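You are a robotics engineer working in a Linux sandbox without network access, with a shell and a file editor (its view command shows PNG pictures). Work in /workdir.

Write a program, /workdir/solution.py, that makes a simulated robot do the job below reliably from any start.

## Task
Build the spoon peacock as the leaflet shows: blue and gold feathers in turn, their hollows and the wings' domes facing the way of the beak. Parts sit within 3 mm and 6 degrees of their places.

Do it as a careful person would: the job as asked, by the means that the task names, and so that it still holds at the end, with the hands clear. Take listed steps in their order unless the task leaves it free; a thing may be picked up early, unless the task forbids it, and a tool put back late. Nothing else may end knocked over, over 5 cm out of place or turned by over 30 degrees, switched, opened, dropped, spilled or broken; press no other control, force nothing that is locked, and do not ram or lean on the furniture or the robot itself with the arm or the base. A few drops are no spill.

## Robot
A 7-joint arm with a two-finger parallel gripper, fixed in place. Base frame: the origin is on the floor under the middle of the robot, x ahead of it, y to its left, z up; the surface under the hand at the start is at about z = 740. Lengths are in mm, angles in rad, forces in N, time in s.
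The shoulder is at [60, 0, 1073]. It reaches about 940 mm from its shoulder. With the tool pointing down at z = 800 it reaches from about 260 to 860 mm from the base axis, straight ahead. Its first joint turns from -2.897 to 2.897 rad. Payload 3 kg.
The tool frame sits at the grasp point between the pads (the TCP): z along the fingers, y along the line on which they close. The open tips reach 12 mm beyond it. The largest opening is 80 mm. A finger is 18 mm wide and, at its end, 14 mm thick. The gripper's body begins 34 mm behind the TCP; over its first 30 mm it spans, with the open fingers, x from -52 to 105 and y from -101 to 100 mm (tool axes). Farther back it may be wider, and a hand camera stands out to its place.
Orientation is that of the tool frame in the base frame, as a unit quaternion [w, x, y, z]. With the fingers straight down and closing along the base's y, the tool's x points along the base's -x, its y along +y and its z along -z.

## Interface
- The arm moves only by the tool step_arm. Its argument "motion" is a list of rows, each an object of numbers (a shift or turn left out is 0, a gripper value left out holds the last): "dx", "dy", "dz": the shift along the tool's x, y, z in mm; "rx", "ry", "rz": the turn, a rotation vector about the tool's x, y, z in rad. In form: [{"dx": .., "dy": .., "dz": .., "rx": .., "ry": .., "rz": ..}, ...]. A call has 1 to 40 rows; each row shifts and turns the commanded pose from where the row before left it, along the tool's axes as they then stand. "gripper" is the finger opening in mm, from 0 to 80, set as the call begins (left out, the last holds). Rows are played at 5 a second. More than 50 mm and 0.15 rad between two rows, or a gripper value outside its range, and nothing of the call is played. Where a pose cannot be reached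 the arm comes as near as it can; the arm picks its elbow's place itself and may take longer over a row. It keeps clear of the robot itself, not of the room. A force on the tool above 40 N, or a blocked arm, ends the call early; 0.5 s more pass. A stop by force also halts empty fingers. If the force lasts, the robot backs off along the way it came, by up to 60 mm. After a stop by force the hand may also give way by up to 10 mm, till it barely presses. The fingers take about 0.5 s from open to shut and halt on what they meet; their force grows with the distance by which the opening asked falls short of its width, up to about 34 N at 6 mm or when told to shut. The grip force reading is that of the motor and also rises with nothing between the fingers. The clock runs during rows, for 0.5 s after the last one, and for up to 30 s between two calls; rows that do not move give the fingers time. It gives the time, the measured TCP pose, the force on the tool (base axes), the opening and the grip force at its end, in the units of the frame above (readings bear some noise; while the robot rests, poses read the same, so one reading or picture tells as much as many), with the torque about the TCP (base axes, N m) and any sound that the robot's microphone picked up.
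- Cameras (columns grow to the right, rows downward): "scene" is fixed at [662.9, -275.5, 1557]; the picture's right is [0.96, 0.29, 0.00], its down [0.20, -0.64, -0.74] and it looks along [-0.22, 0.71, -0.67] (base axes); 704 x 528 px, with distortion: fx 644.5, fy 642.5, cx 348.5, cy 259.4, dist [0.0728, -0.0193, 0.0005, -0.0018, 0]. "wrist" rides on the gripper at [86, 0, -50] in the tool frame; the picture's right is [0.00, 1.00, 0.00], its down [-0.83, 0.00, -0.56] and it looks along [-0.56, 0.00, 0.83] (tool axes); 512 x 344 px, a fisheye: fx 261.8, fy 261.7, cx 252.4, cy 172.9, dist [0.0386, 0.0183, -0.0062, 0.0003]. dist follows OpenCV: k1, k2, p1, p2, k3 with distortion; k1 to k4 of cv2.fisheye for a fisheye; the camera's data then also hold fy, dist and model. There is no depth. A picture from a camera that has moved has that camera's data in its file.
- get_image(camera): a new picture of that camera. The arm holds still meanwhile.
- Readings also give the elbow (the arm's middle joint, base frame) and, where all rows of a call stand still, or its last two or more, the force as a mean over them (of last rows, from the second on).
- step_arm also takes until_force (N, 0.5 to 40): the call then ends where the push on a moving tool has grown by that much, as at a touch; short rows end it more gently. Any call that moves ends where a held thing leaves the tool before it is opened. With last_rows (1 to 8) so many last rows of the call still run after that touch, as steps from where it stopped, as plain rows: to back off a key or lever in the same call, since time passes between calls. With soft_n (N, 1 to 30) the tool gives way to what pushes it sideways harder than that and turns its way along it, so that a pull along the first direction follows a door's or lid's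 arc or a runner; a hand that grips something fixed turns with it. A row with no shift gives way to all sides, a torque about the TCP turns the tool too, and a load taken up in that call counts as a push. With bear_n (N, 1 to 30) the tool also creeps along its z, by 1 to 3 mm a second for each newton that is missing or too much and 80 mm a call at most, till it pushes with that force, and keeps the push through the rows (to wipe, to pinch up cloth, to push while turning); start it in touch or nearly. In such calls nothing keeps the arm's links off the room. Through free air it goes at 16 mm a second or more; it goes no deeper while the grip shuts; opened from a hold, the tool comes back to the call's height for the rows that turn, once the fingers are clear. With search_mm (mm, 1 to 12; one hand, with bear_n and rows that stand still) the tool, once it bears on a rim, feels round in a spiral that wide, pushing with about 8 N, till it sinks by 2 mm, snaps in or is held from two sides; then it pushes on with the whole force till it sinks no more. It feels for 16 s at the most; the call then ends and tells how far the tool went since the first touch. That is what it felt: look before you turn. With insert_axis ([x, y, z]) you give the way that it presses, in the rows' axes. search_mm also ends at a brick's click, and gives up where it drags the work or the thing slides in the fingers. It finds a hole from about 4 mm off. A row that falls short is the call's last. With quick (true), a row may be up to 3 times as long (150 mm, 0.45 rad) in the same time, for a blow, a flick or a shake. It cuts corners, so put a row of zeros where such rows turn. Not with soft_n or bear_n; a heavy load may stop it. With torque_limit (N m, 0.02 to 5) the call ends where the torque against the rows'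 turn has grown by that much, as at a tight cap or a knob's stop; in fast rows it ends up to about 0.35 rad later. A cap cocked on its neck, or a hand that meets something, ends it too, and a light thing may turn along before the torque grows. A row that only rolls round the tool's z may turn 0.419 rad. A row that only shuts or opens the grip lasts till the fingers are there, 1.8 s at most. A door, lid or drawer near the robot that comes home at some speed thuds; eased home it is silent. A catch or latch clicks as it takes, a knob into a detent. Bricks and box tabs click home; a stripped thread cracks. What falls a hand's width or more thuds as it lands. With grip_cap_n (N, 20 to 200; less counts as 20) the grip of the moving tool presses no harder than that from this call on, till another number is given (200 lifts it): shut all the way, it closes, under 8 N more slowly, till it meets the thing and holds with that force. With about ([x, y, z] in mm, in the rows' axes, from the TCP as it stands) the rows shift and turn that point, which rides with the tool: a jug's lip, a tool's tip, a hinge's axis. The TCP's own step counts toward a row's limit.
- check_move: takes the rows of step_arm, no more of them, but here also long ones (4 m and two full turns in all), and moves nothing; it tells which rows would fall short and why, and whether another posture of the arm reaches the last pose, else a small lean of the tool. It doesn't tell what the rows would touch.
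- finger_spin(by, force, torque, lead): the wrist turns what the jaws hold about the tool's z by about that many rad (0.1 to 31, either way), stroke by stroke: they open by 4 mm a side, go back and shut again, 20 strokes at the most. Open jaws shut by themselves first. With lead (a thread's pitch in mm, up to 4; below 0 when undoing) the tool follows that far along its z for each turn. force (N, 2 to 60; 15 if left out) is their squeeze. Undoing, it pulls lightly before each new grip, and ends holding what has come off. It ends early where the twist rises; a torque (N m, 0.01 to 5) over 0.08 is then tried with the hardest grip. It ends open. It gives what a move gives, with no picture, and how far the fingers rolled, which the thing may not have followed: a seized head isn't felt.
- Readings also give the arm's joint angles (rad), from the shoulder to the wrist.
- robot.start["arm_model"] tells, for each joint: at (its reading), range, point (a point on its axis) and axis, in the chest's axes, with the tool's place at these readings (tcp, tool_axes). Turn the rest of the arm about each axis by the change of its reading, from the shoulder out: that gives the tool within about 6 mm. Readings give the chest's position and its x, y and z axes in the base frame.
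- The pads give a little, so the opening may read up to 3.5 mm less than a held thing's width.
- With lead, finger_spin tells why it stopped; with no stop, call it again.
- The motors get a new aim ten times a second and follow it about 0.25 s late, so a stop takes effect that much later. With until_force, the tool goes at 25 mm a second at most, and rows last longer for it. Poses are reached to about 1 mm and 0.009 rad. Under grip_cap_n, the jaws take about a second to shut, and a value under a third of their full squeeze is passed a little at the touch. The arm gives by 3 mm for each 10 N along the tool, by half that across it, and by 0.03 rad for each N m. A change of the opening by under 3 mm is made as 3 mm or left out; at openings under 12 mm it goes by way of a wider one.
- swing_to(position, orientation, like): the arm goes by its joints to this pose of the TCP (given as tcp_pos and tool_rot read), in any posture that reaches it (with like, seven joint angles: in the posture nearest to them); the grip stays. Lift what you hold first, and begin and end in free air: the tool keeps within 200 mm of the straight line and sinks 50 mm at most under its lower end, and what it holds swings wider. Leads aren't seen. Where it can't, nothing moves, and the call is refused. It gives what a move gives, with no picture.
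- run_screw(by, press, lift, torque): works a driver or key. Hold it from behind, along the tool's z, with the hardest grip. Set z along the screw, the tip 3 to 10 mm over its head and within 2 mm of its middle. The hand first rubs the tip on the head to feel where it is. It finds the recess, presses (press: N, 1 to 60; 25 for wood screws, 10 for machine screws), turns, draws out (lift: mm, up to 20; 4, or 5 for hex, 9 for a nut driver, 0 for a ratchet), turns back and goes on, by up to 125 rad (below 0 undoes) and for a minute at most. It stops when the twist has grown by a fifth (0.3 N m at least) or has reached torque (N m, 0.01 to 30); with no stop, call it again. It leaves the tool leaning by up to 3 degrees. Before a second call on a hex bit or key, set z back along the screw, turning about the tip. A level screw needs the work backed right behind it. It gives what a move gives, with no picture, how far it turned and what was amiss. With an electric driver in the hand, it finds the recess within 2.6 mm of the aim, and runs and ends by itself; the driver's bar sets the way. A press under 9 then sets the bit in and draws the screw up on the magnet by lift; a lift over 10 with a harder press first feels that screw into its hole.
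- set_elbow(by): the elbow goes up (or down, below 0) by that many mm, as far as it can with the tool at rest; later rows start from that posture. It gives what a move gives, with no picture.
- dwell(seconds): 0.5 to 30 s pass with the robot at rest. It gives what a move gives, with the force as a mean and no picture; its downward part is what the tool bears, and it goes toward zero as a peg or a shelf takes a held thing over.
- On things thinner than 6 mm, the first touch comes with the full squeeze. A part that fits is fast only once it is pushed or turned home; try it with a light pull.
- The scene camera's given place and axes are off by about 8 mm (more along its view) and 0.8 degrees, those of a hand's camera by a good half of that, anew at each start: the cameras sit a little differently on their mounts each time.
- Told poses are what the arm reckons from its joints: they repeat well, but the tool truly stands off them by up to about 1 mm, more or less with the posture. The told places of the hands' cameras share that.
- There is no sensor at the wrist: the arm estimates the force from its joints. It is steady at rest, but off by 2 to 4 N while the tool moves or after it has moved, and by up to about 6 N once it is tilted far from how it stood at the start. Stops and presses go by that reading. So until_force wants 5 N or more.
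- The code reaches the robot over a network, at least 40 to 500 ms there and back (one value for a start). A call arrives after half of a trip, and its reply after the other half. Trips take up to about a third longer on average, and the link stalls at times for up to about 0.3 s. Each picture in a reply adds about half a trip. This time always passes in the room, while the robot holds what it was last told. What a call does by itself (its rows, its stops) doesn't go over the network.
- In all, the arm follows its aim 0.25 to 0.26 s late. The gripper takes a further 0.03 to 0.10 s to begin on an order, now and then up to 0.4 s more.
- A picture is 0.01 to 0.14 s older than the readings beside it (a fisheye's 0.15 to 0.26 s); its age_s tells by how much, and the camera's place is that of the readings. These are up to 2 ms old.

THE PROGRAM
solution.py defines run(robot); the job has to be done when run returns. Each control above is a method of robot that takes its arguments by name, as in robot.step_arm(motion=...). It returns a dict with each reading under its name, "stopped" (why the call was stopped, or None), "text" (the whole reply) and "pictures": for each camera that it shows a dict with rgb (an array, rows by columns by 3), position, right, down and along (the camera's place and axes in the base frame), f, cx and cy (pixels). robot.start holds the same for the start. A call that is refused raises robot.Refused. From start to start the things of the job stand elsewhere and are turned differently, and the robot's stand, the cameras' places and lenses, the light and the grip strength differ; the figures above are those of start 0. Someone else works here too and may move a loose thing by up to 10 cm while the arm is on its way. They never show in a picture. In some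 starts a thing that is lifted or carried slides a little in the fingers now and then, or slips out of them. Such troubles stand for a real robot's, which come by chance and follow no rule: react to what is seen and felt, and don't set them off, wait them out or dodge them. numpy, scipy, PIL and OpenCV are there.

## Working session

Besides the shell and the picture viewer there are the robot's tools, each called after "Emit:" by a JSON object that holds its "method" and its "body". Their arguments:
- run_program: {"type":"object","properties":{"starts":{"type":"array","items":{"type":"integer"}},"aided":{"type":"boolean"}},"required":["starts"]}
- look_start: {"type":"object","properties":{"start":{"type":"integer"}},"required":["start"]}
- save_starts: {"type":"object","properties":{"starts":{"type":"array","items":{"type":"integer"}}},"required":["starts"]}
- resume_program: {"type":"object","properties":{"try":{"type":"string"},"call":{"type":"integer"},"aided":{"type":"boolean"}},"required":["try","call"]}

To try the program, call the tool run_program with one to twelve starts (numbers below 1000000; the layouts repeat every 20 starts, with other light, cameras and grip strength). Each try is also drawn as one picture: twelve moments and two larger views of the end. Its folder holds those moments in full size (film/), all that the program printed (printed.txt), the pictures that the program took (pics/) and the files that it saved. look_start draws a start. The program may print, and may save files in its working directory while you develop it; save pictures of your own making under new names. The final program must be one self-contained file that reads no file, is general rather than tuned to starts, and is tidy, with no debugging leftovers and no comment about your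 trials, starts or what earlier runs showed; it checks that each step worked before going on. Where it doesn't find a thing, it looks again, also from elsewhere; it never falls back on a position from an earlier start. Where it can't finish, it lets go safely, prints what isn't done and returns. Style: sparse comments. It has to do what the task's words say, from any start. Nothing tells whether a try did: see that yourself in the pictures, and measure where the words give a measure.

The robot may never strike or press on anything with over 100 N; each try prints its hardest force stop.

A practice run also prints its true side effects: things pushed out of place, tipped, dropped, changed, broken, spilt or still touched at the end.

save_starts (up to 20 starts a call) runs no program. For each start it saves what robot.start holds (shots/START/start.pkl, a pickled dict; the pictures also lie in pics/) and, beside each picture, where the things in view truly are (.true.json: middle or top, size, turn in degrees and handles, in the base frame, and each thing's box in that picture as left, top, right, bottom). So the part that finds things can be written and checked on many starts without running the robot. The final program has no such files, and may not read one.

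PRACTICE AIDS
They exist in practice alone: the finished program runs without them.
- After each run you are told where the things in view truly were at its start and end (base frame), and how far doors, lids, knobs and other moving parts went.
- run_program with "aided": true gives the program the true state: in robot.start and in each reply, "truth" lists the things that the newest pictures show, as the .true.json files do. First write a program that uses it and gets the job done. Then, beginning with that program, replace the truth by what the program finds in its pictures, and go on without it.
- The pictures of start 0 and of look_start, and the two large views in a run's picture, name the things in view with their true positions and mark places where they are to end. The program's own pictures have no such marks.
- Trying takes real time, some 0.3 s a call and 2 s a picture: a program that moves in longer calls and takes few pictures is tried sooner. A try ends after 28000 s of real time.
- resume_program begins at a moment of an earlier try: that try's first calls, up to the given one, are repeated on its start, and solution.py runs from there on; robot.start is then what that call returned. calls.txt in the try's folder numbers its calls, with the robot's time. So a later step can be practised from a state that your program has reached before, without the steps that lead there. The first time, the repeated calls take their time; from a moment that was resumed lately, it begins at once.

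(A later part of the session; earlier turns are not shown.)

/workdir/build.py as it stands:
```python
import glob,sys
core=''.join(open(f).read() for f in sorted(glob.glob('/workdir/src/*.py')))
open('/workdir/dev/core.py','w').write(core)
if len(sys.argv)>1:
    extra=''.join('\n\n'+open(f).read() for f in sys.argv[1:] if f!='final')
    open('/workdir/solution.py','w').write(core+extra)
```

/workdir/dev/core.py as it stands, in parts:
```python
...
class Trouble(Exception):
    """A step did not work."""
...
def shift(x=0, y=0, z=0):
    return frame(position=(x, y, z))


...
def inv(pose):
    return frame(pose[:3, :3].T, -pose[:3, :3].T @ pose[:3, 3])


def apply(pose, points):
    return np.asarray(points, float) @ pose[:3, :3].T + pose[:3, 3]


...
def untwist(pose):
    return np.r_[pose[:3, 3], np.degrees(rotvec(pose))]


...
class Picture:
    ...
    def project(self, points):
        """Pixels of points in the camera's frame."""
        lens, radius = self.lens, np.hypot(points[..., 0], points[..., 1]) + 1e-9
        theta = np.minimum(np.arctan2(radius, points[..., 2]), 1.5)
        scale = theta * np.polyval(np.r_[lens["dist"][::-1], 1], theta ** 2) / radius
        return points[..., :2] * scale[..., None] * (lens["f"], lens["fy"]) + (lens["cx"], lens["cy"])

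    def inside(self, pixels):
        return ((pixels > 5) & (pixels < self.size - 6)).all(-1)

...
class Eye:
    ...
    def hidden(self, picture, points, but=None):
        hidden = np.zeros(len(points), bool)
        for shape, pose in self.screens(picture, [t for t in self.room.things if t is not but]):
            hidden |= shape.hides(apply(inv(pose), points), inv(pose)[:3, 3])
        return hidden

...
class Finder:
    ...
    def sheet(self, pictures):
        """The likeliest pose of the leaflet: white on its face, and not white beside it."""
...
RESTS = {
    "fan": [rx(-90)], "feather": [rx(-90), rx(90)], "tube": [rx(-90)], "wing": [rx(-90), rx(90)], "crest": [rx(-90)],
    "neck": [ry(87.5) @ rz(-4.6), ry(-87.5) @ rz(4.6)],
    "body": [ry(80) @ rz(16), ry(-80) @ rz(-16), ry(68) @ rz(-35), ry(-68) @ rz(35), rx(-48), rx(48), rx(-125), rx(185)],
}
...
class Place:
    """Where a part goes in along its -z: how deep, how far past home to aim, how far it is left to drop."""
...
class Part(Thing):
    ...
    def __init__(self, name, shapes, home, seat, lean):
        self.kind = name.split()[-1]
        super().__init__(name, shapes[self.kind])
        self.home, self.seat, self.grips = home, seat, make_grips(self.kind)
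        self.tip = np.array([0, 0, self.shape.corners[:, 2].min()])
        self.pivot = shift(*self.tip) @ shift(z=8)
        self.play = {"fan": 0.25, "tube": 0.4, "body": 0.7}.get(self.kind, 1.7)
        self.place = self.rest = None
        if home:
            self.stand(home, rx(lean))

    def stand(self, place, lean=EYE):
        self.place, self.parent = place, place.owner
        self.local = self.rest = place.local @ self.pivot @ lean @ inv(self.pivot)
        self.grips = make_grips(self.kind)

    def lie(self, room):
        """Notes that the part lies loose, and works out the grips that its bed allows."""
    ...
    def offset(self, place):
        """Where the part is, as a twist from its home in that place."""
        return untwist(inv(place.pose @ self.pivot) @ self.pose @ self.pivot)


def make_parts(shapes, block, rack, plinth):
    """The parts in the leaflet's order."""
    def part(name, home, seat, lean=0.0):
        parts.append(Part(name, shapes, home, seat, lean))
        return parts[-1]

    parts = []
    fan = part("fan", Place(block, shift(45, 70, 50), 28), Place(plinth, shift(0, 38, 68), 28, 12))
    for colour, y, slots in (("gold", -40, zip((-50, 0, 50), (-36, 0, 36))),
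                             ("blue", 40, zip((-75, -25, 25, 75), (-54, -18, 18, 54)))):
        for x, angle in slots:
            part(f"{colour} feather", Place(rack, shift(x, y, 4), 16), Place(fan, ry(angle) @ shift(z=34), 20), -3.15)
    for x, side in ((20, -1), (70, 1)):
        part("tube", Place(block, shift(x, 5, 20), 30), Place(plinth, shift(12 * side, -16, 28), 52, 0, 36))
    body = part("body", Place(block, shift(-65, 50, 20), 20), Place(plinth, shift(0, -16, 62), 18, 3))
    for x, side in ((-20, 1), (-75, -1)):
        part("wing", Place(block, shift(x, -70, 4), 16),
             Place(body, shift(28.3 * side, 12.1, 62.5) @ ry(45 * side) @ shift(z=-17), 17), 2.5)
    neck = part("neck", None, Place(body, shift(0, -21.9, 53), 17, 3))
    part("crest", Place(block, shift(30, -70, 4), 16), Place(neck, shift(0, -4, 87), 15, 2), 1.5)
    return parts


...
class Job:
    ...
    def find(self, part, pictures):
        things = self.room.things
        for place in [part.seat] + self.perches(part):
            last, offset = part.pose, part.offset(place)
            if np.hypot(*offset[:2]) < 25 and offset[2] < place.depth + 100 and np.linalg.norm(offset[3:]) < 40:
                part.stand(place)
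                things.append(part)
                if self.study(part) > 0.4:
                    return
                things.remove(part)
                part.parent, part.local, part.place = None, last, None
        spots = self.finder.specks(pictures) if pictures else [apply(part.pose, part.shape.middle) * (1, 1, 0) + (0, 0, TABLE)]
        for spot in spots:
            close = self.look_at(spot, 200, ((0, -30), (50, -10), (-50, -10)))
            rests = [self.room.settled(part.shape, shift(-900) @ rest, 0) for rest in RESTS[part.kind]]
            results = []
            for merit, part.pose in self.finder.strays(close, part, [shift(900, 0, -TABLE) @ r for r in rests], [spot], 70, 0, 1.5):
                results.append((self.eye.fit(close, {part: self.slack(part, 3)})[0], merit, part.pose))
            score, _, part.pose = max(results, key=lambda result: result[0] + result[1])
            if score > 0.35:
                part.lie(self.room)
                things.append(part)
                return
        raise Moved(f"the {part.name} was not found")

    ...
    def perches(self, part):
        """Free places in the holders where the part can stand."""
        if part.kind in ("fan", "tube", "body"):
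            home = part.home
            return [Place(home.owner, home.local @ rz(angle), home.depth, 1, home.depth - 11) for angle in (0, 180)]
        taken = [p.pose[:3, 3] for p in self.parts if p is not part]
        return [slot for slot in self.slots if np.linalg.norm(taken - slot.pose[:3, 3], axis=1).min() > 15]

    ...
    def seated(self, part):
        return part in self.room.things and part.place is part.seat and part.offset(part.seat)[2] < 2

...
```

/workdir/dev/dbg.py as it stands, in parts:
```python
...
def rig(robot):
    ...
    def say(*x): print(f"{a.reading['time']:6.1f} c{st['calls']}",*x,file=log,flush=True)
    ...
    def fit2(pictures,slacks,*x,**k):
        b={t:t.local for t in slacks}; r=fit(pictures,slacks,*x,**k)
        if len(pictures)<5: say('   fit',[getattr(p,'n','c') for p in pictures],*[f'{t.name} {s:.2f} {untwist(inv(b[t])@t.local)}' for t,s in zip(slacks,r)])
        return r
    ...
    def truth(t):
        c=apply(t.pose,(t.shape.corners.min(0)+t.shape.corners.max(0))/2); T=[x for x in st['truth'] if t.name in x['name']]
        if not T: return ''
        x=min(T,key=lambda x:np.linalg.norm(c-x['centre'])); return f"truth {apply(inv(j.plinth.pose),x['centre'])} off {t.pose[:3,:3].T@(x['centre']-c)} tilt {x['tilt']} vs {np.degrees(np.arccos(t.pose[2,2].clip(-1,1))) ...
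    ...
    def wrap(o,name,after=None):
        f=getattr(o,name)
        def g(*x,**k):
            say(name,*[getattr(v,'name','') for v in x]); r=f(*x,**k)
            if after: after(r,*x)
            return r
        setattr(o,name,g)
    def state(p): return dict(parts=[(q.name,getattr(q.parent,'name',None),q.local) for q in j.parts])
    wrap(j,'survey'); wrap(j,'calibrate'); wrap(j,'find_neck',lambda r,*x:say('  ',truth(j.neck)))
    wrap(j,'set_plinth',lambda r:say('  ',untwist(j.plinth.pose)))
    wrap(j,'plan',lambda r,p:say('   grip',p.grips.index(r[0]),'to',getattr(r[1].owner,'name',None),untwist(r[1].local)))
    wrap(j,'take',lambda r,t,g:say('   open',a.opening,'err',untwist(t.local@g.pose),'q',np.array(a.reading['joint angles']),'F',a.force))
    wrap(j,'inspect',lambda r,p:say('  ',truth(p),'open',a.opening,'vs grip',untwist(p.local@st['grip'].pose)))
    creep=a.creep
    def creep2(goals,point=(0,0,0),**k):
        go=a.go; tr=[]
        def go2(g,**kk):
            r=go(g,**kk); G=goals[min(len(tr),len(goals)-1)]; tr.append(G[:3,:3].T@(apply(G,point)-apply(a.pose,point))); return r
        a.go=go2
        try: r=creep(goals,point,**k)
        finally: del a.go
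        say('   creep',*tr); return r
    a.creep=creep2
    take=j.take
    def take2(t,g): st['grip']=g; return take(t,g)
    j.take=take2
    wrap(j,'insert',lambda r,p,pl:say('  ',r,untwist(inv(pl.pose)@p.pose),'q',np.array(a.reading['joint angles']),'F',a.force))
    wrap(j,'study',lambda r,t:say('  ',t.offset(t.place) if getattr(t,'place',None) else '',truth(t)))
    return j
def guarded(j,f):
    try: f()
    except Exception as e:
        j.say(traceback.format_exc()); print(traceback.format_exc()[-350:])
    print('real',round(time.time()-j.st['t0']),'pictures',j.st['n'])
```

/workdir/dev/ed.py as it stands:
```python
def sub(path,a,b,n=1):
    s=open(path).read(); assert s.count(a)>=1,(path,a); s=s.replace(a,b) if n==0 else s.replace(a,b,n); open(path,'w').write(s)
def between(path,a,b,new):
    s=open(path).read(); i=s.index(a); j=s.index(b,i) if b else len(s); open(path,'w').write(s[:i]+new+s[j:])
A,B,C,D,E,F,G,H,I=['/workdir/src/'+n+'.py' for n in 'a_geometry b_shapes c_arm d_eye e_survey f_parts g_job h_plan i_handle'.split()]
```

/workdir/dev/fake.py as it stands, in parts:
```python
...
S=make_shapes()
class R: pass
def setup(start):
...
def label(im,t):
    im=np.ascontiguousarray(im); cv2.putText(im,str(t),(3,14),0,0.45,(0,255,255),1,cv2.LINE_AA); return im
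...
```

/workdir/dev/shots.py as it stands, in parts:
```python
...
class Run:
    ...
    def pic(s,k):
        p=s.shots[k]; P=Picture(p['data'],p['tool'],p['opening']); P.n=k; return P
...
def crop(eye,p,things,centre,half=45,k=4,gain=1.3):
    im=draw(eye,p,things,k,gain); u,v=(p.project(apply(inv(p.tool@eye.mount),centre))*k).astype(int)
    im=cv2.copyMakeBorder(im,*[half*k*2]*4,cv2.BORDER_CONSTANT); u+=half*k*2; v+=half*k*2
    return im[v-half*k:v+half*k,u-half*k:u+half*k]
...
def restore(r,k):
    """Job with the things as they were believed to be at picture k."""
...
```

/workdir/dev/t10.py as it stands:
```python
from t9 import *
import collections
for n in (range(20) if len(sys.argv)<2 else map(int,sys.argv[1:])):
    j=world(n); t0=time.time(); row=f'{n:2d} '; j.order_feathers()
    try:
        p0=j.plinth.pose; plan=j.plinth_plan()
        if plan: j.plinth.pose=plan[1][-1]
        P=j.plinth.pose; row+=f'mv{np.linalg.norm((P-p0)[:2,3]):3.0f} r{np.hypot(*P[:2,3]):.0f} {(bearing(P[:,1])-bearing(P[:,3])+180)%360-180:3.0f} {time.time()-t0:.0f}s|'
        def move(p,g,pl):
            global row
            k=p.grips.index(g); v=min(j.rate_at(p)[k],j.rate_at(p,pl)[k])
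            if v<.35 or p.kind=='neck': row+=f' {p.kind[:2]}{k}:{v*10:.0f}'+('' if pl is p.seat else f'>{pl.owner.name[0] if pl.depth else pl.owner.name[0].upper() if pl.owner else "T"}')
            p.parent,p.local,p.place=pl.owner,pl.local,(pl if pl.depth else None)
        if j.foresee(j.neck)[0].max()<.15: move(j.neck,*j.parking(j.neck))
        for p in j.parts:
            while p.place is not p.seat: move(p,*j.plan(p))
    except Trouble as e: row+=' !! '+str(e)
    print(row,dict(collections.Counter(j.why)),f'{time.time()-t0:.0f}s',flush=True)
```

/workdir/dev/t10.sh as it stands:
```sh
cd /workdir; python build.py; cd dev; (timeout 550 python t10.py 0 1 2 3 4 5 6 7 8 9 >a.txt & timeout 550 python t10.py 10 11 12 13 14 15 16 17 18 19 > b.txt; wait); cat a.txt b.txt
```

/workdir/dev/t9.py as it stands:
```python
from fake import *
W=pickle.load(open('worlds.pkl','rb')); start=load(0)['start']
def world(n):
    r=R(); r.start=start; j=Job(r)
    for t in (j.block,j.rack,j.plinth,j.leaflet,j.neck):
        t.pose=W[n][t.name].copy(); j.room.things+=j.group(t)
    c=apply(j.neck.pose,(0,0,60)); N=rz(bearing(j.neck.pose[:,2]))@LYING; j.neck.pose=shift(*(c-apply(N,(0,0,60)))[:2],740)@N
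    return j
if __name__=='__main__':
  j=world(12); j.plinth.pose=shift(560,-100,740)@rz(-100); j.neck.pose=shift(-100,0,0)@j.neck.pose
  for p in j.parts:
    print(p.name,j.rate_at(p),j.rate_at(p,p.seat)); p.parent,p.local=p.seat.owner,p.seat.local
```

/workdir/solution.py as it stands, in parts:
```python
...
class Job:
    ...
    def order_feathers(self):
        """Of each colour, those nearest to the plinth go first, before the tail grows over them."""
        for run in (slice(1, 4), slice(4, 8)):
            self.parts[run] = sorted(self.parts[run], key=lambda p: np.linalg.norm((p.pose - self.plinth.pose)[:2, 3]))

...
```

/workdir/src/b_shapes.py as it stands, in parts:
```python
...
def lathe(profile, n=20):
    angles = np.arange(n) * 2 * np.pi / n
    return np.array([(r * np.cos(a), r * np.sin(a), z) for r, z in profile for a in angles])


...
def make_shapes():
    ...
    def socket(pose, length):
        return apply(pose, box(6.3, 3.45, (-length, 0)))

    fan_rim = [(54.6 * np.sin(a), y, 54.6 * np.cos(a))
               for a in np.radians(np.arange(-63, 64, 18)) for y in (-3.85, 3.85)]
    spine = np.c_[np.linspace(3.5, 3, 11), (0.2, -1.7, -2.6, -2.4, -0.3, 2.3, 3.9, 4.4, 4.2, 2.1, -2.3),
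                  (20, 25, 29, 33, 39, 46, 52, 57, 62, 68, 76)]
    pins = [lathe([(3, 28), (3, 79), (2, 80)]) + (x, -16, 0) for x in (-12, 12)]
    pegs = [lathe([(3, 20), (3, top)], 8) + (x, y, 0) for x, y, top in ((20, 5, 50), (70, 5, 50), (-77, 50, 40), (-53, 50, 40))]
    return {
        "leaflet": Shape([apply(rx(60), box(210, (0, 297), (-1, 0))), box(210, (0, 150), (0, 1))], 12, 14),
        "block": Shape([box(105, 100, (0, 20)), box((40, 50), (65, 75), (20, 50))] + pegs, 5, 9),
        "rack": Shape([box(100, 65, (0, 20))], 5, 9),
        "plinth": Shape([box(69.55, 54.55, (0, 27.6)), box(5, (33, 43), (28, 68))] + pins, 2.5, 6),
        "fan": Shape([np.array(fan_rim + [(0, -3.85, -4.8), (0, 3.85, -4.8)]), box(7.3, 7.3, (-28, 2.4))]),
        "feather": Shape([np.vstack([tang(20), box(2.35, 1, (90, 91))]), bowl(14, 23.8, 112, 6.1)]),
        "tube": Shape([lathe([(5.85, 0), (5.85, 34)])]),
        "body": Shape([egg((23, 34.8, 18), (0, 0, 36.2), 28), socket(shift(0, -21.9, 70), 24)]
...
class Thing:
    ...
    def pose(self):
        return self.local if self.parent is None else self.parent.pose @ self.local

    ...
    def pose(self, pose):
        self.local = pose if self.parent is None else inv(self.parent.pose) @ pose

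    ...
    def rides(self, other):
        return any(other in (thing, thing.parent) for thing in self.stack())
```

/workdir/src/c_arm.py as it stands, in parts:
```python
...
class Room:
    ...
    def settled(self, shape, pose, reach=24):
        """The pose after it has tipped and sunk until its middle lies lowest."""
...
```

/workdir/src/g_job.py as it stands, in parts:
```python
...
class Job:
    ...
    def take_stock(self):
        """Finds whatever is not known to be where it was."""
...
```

View /workdir/v/a.png

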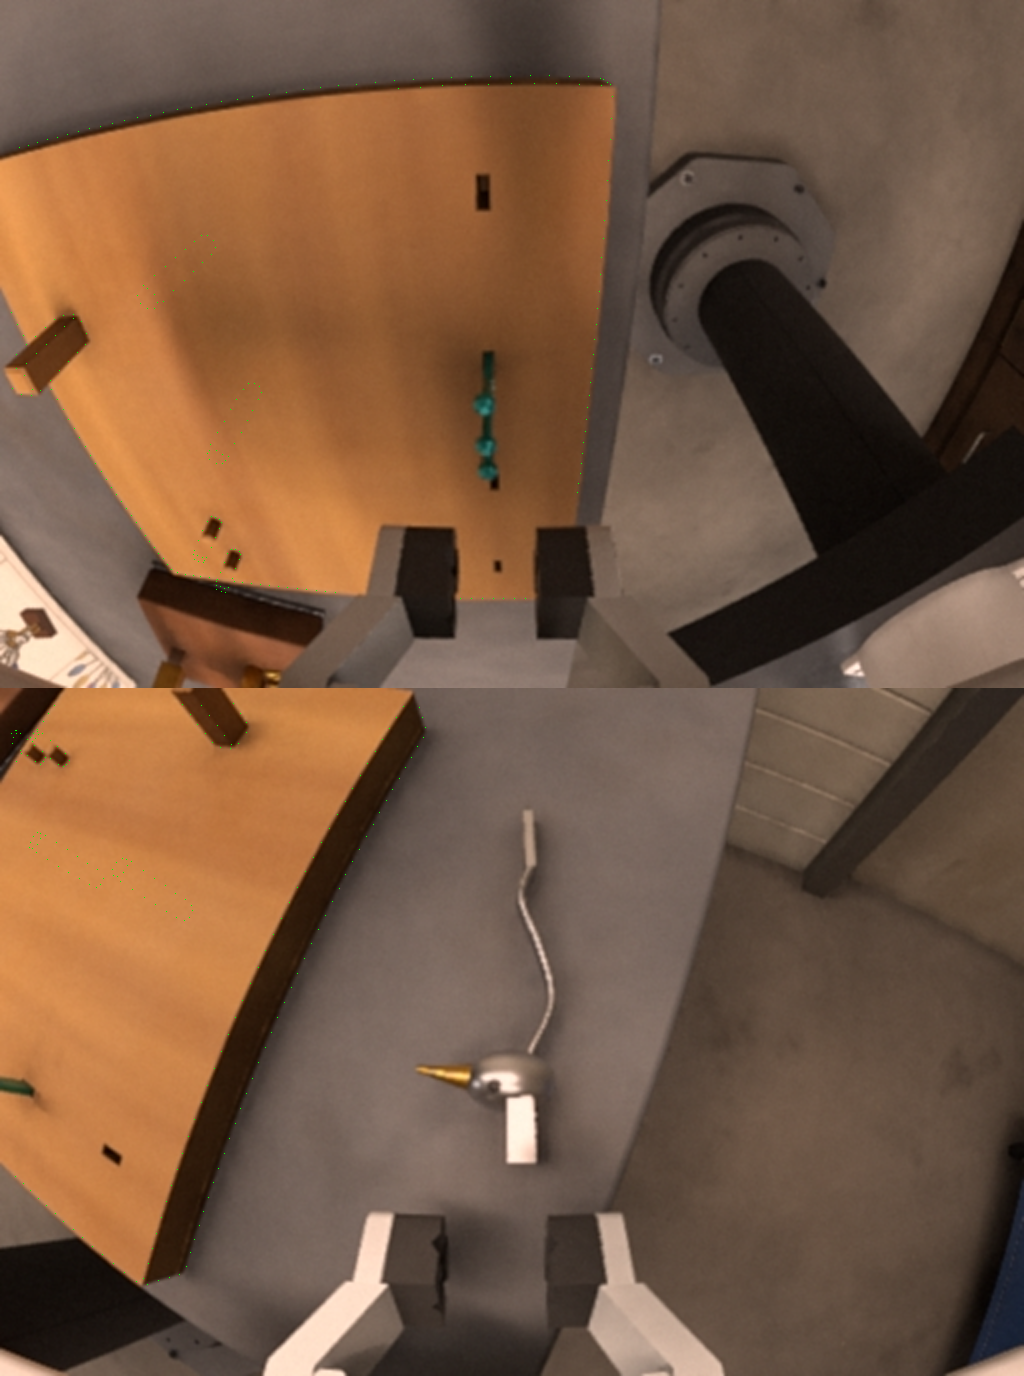

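```bash
cd /workdir && cat > dev/t26.py <<'E'
from shots import *
r=Run('021_start31'); ims=[]; c=[]
for k in range(135,202):
    j=restore(r,k); P=r.pic(k); pt=apply(j.block.pose,(-65,50,22)); q=apply(inv(P.tool@j.eye.mount),pt)
    if P.inside(P.project(q)) and not j.eye.hidden(P,q[None],j.block)[0] and np.linalg.norm(j.get_body.pose[:3,3]-pt)>60 if setattr(j,'get_body',[p for p in j.parts if p.kind=='body'][0]) is None else 0: c.append((np.linalg.norm(q),k))
for d,k in sorted(c)[:4]:
    j=restore(r,k); ims.append(label(crop(j.eye,r.pic(k),[j.block],apply(j.block.pose,(-65,50,25)),35,6),(k,int(d))))
sheet(ims,4,'/workdir/v/a.png')
E
python dev/t26.py
```

```text
(no output)
```

View /workdir/v/a.png

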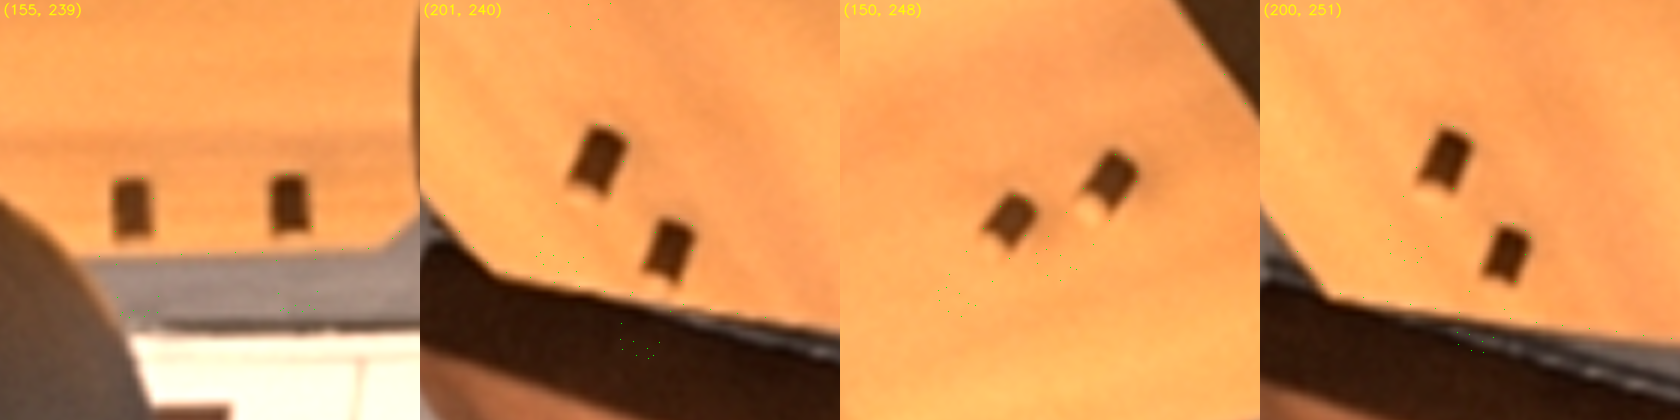

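```bash
cd /workdir && PYTHONPATH=dev python - <<'E'
from ed import *
between(B,'''    pegs = [''','''    return {''','''    pegs = [lathe([(3, 20), (3, 30)], 8) + (x, 50, 0) for x in (-77, -53)]
''')
sub(F,'''Place(block, shift(x, 5, 20), 30)''','''Place(block, shift(x, 5, 20), 7)''')
sub(F,'''Place(block, shift(-65, 50, 20), 20)''','''Place(block, shift(-65, 50, 20), 10)''')
sub(H,'''home.depth, 1, home.depth - 11)''','''home.depth, 1, max(0, home.depth - 11))''')
sub(F,'''        self.place = self.rest = None
''','''        self.place = self.rest = self.down = None
''')
sub(G,'''            last, offset = part.pose, part.offset(place)''','''            last, offset = part.pose, part.offset(place)''')
p='/workdir/dev/dbg.py'
sub(p,"wrap(j,'find_neck',lambda r,*x:say('  ',truth(j.neck)))","wrap(j,'find',lambda r,t,*x:say('  ',untwist(t.pose),truth(t)))\n    wrap(j,'lay'); wrap(j,'press'); wrap(j,'withdraw')")
sub(p,"        if len(pictures)<5: say(","        if len(pictures)<5 and not st.get('mute'): say(")
sub(p,"    take=j.take\n","""    def muted(name):
        f=getattr(j,name)
        def g(*x):
            st['mute']=1
            try: r=f(*x)
            finally: st['mute']=0
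            say('   ',name,np.round(r,2)); return r
        setattr(j,name,g)
    muted('study'); muted('fit_held')
    travel=a.travel
    def travel2(goal):
        try: travel(goal)
        except Trouble as e:
            pickle.dump(dict(goal=goal,aim=a.aim,read={k:v for k,v in a.reading.items() if k!='pictures'},mount=j.eye.mount,things=[(t.name,t.pose,t.rides(a)) for t in j.room.things]),open(f"route{st['calls']}.pkl",'wb')); raise
        e=untwist(inv(a.aim)@a.pose)
        if np.linalg.norm(e[:3])>1.2: say('   drift',e)
    a.travel=travel2
    attempt=j.attempt
    def attempt2(step,*x):
        def step2(*x):
            try: step(*x)
            except Trouble as e: say('TROUBLE',type(e).__name__,e,[f.name for f in traceback.extract_tb(e.__traceback__) if f.name not in('g','step2')],a.pose[:3,3]); raise
        return attempt(step2,*x)
    j.attempt=attempt2
    take=j.take
""")
sub(p,"say('  ',r,untwist(inv(pl.pose)@p.pose)","say('  ',untwist(inv(pl.pose)@p.pose)")
sub(p,"lambda r,p,pl:say","lambda r,p,pl,m:say")
sub(p,"    print('real'","    print('seated',sum(j.seated(p) for p in j.parts),'real'")
p='/workdir/dev/t10.py'
sub(p,",dict(collections.Counter(j.why))","")
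sub(p,"; j.order_feathers()","\n    for run in (slice(1, 4), slice(4, 8)): j.parts[run] = sorted(j.parts[run], key=lambda p: np.linalg.norm((p.pose - j.plinth.pose)[:2, 3]))")
sub(p,"(pl if pl.depth else None)","(pl if pl.depth else None)\n            if not pl.depth: p.pose=j.room.settled(p.shape,p.pose,0); p.lie(j.room)")
p='/workdir/dev/t9.py'
sub(p,"    return j\n","    j.neck.lie(j.room)\n    return j\n")
sub('/workdir/dev/fake.py',"class R: pass","LYING=shift(z=4)@RESTS['neck'][0]\nclass R: pass")
E
cat > dev/run1.py <<'E'
def run(robot):
    j=rig(robot); a=j.arm; find=j.find
    def find2(part,pictures):
        try: find(part,pictures)
        except Trouble as e:
            j.say('NOT FOUND',part.name,e,[x for x in j.st['truth'] if part.name in x['name']])
            if part.kind in ('fan','body','neck'): raise ValueError('lost')
            part.stand(part.seat); j.room.things.append(part); raise Trouble('skipped')
    j.find=find2
    guarded(j,j.build)
E
bash dev/t10.sh
```

```text
 0 mv  0 r554  -7 1s| wi0:2 wi2:3 ne6:6>b ne4:7 6s
 1 mv  0 r579  -8 2s| ne12:6>T ne7:7>b ne4:7 15s
 2 mv  0 r589 -14 1s| wi2:2 ne6:5>b ne4:7 6s
 3 mv  0 r628   8 2s| ne10:6>T fe4:3 ne9:3>b ne1:9 12s
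 4 mv  0 r689  -8 1s| wi2:3 ne6:5>r ne1:9 6s
 5 mv  0 r598  -8 1s| ne17:4>r ne3:7 6s
 6 mv  0 r698  -8 1s| ne8:5>r ne1:9 6s
 7 mv 20 r684  -8 2s| ne7:6>r ne1:9 7s
 8 mv  0 r723   8 6s| ne7:6>r ne1:9 11s
 9 mv  0 r634 -29 1s| fe2:3 fe2:2 ne9:6>b ne0:10 5s
10 mv 57 r550  -8 1s| tu5:3 wi1:2 wi4:2>r ne8:6>r ne1:6 7s
11 mv  0 r596  -8 1s| ne7:6>r ne1:8 6s
12 mv100 r477  -8 6s| tu0:2 tu3:3 bo2:3 ne27:4>T ne7:7>b ne4:4 20s
13 mv 20 r551  -8 1s| wi0:2 wi0:3 ne6:6>b ne4:7 6s
14 mv  0 r599   8 2s| wi0:3 ne10:6>T ne8:7>r ne3:7 16s
15 mv  0 r589 -31 1s| ne14:6>T ne9:6>r ne0:9 10s
16 mv 63 r671  -8 3s| ne9:6>r ne1:9 8s
17 mv  0 r692  -8 1s| ne18:5>T wi2:3 ne6:6>r ne1:9 9s
18 mv 40 r543 -24 3s| ne8:6>r ne3:7 8s
19 mv 20 r659  -8 2s| wi0:1 ne7:6>r ne1:9 7s
```

```bash
cd /workdir
python build.py dev/dbg.py dev/run1.py && python -c "import solution"
```

```text
(no output)
```

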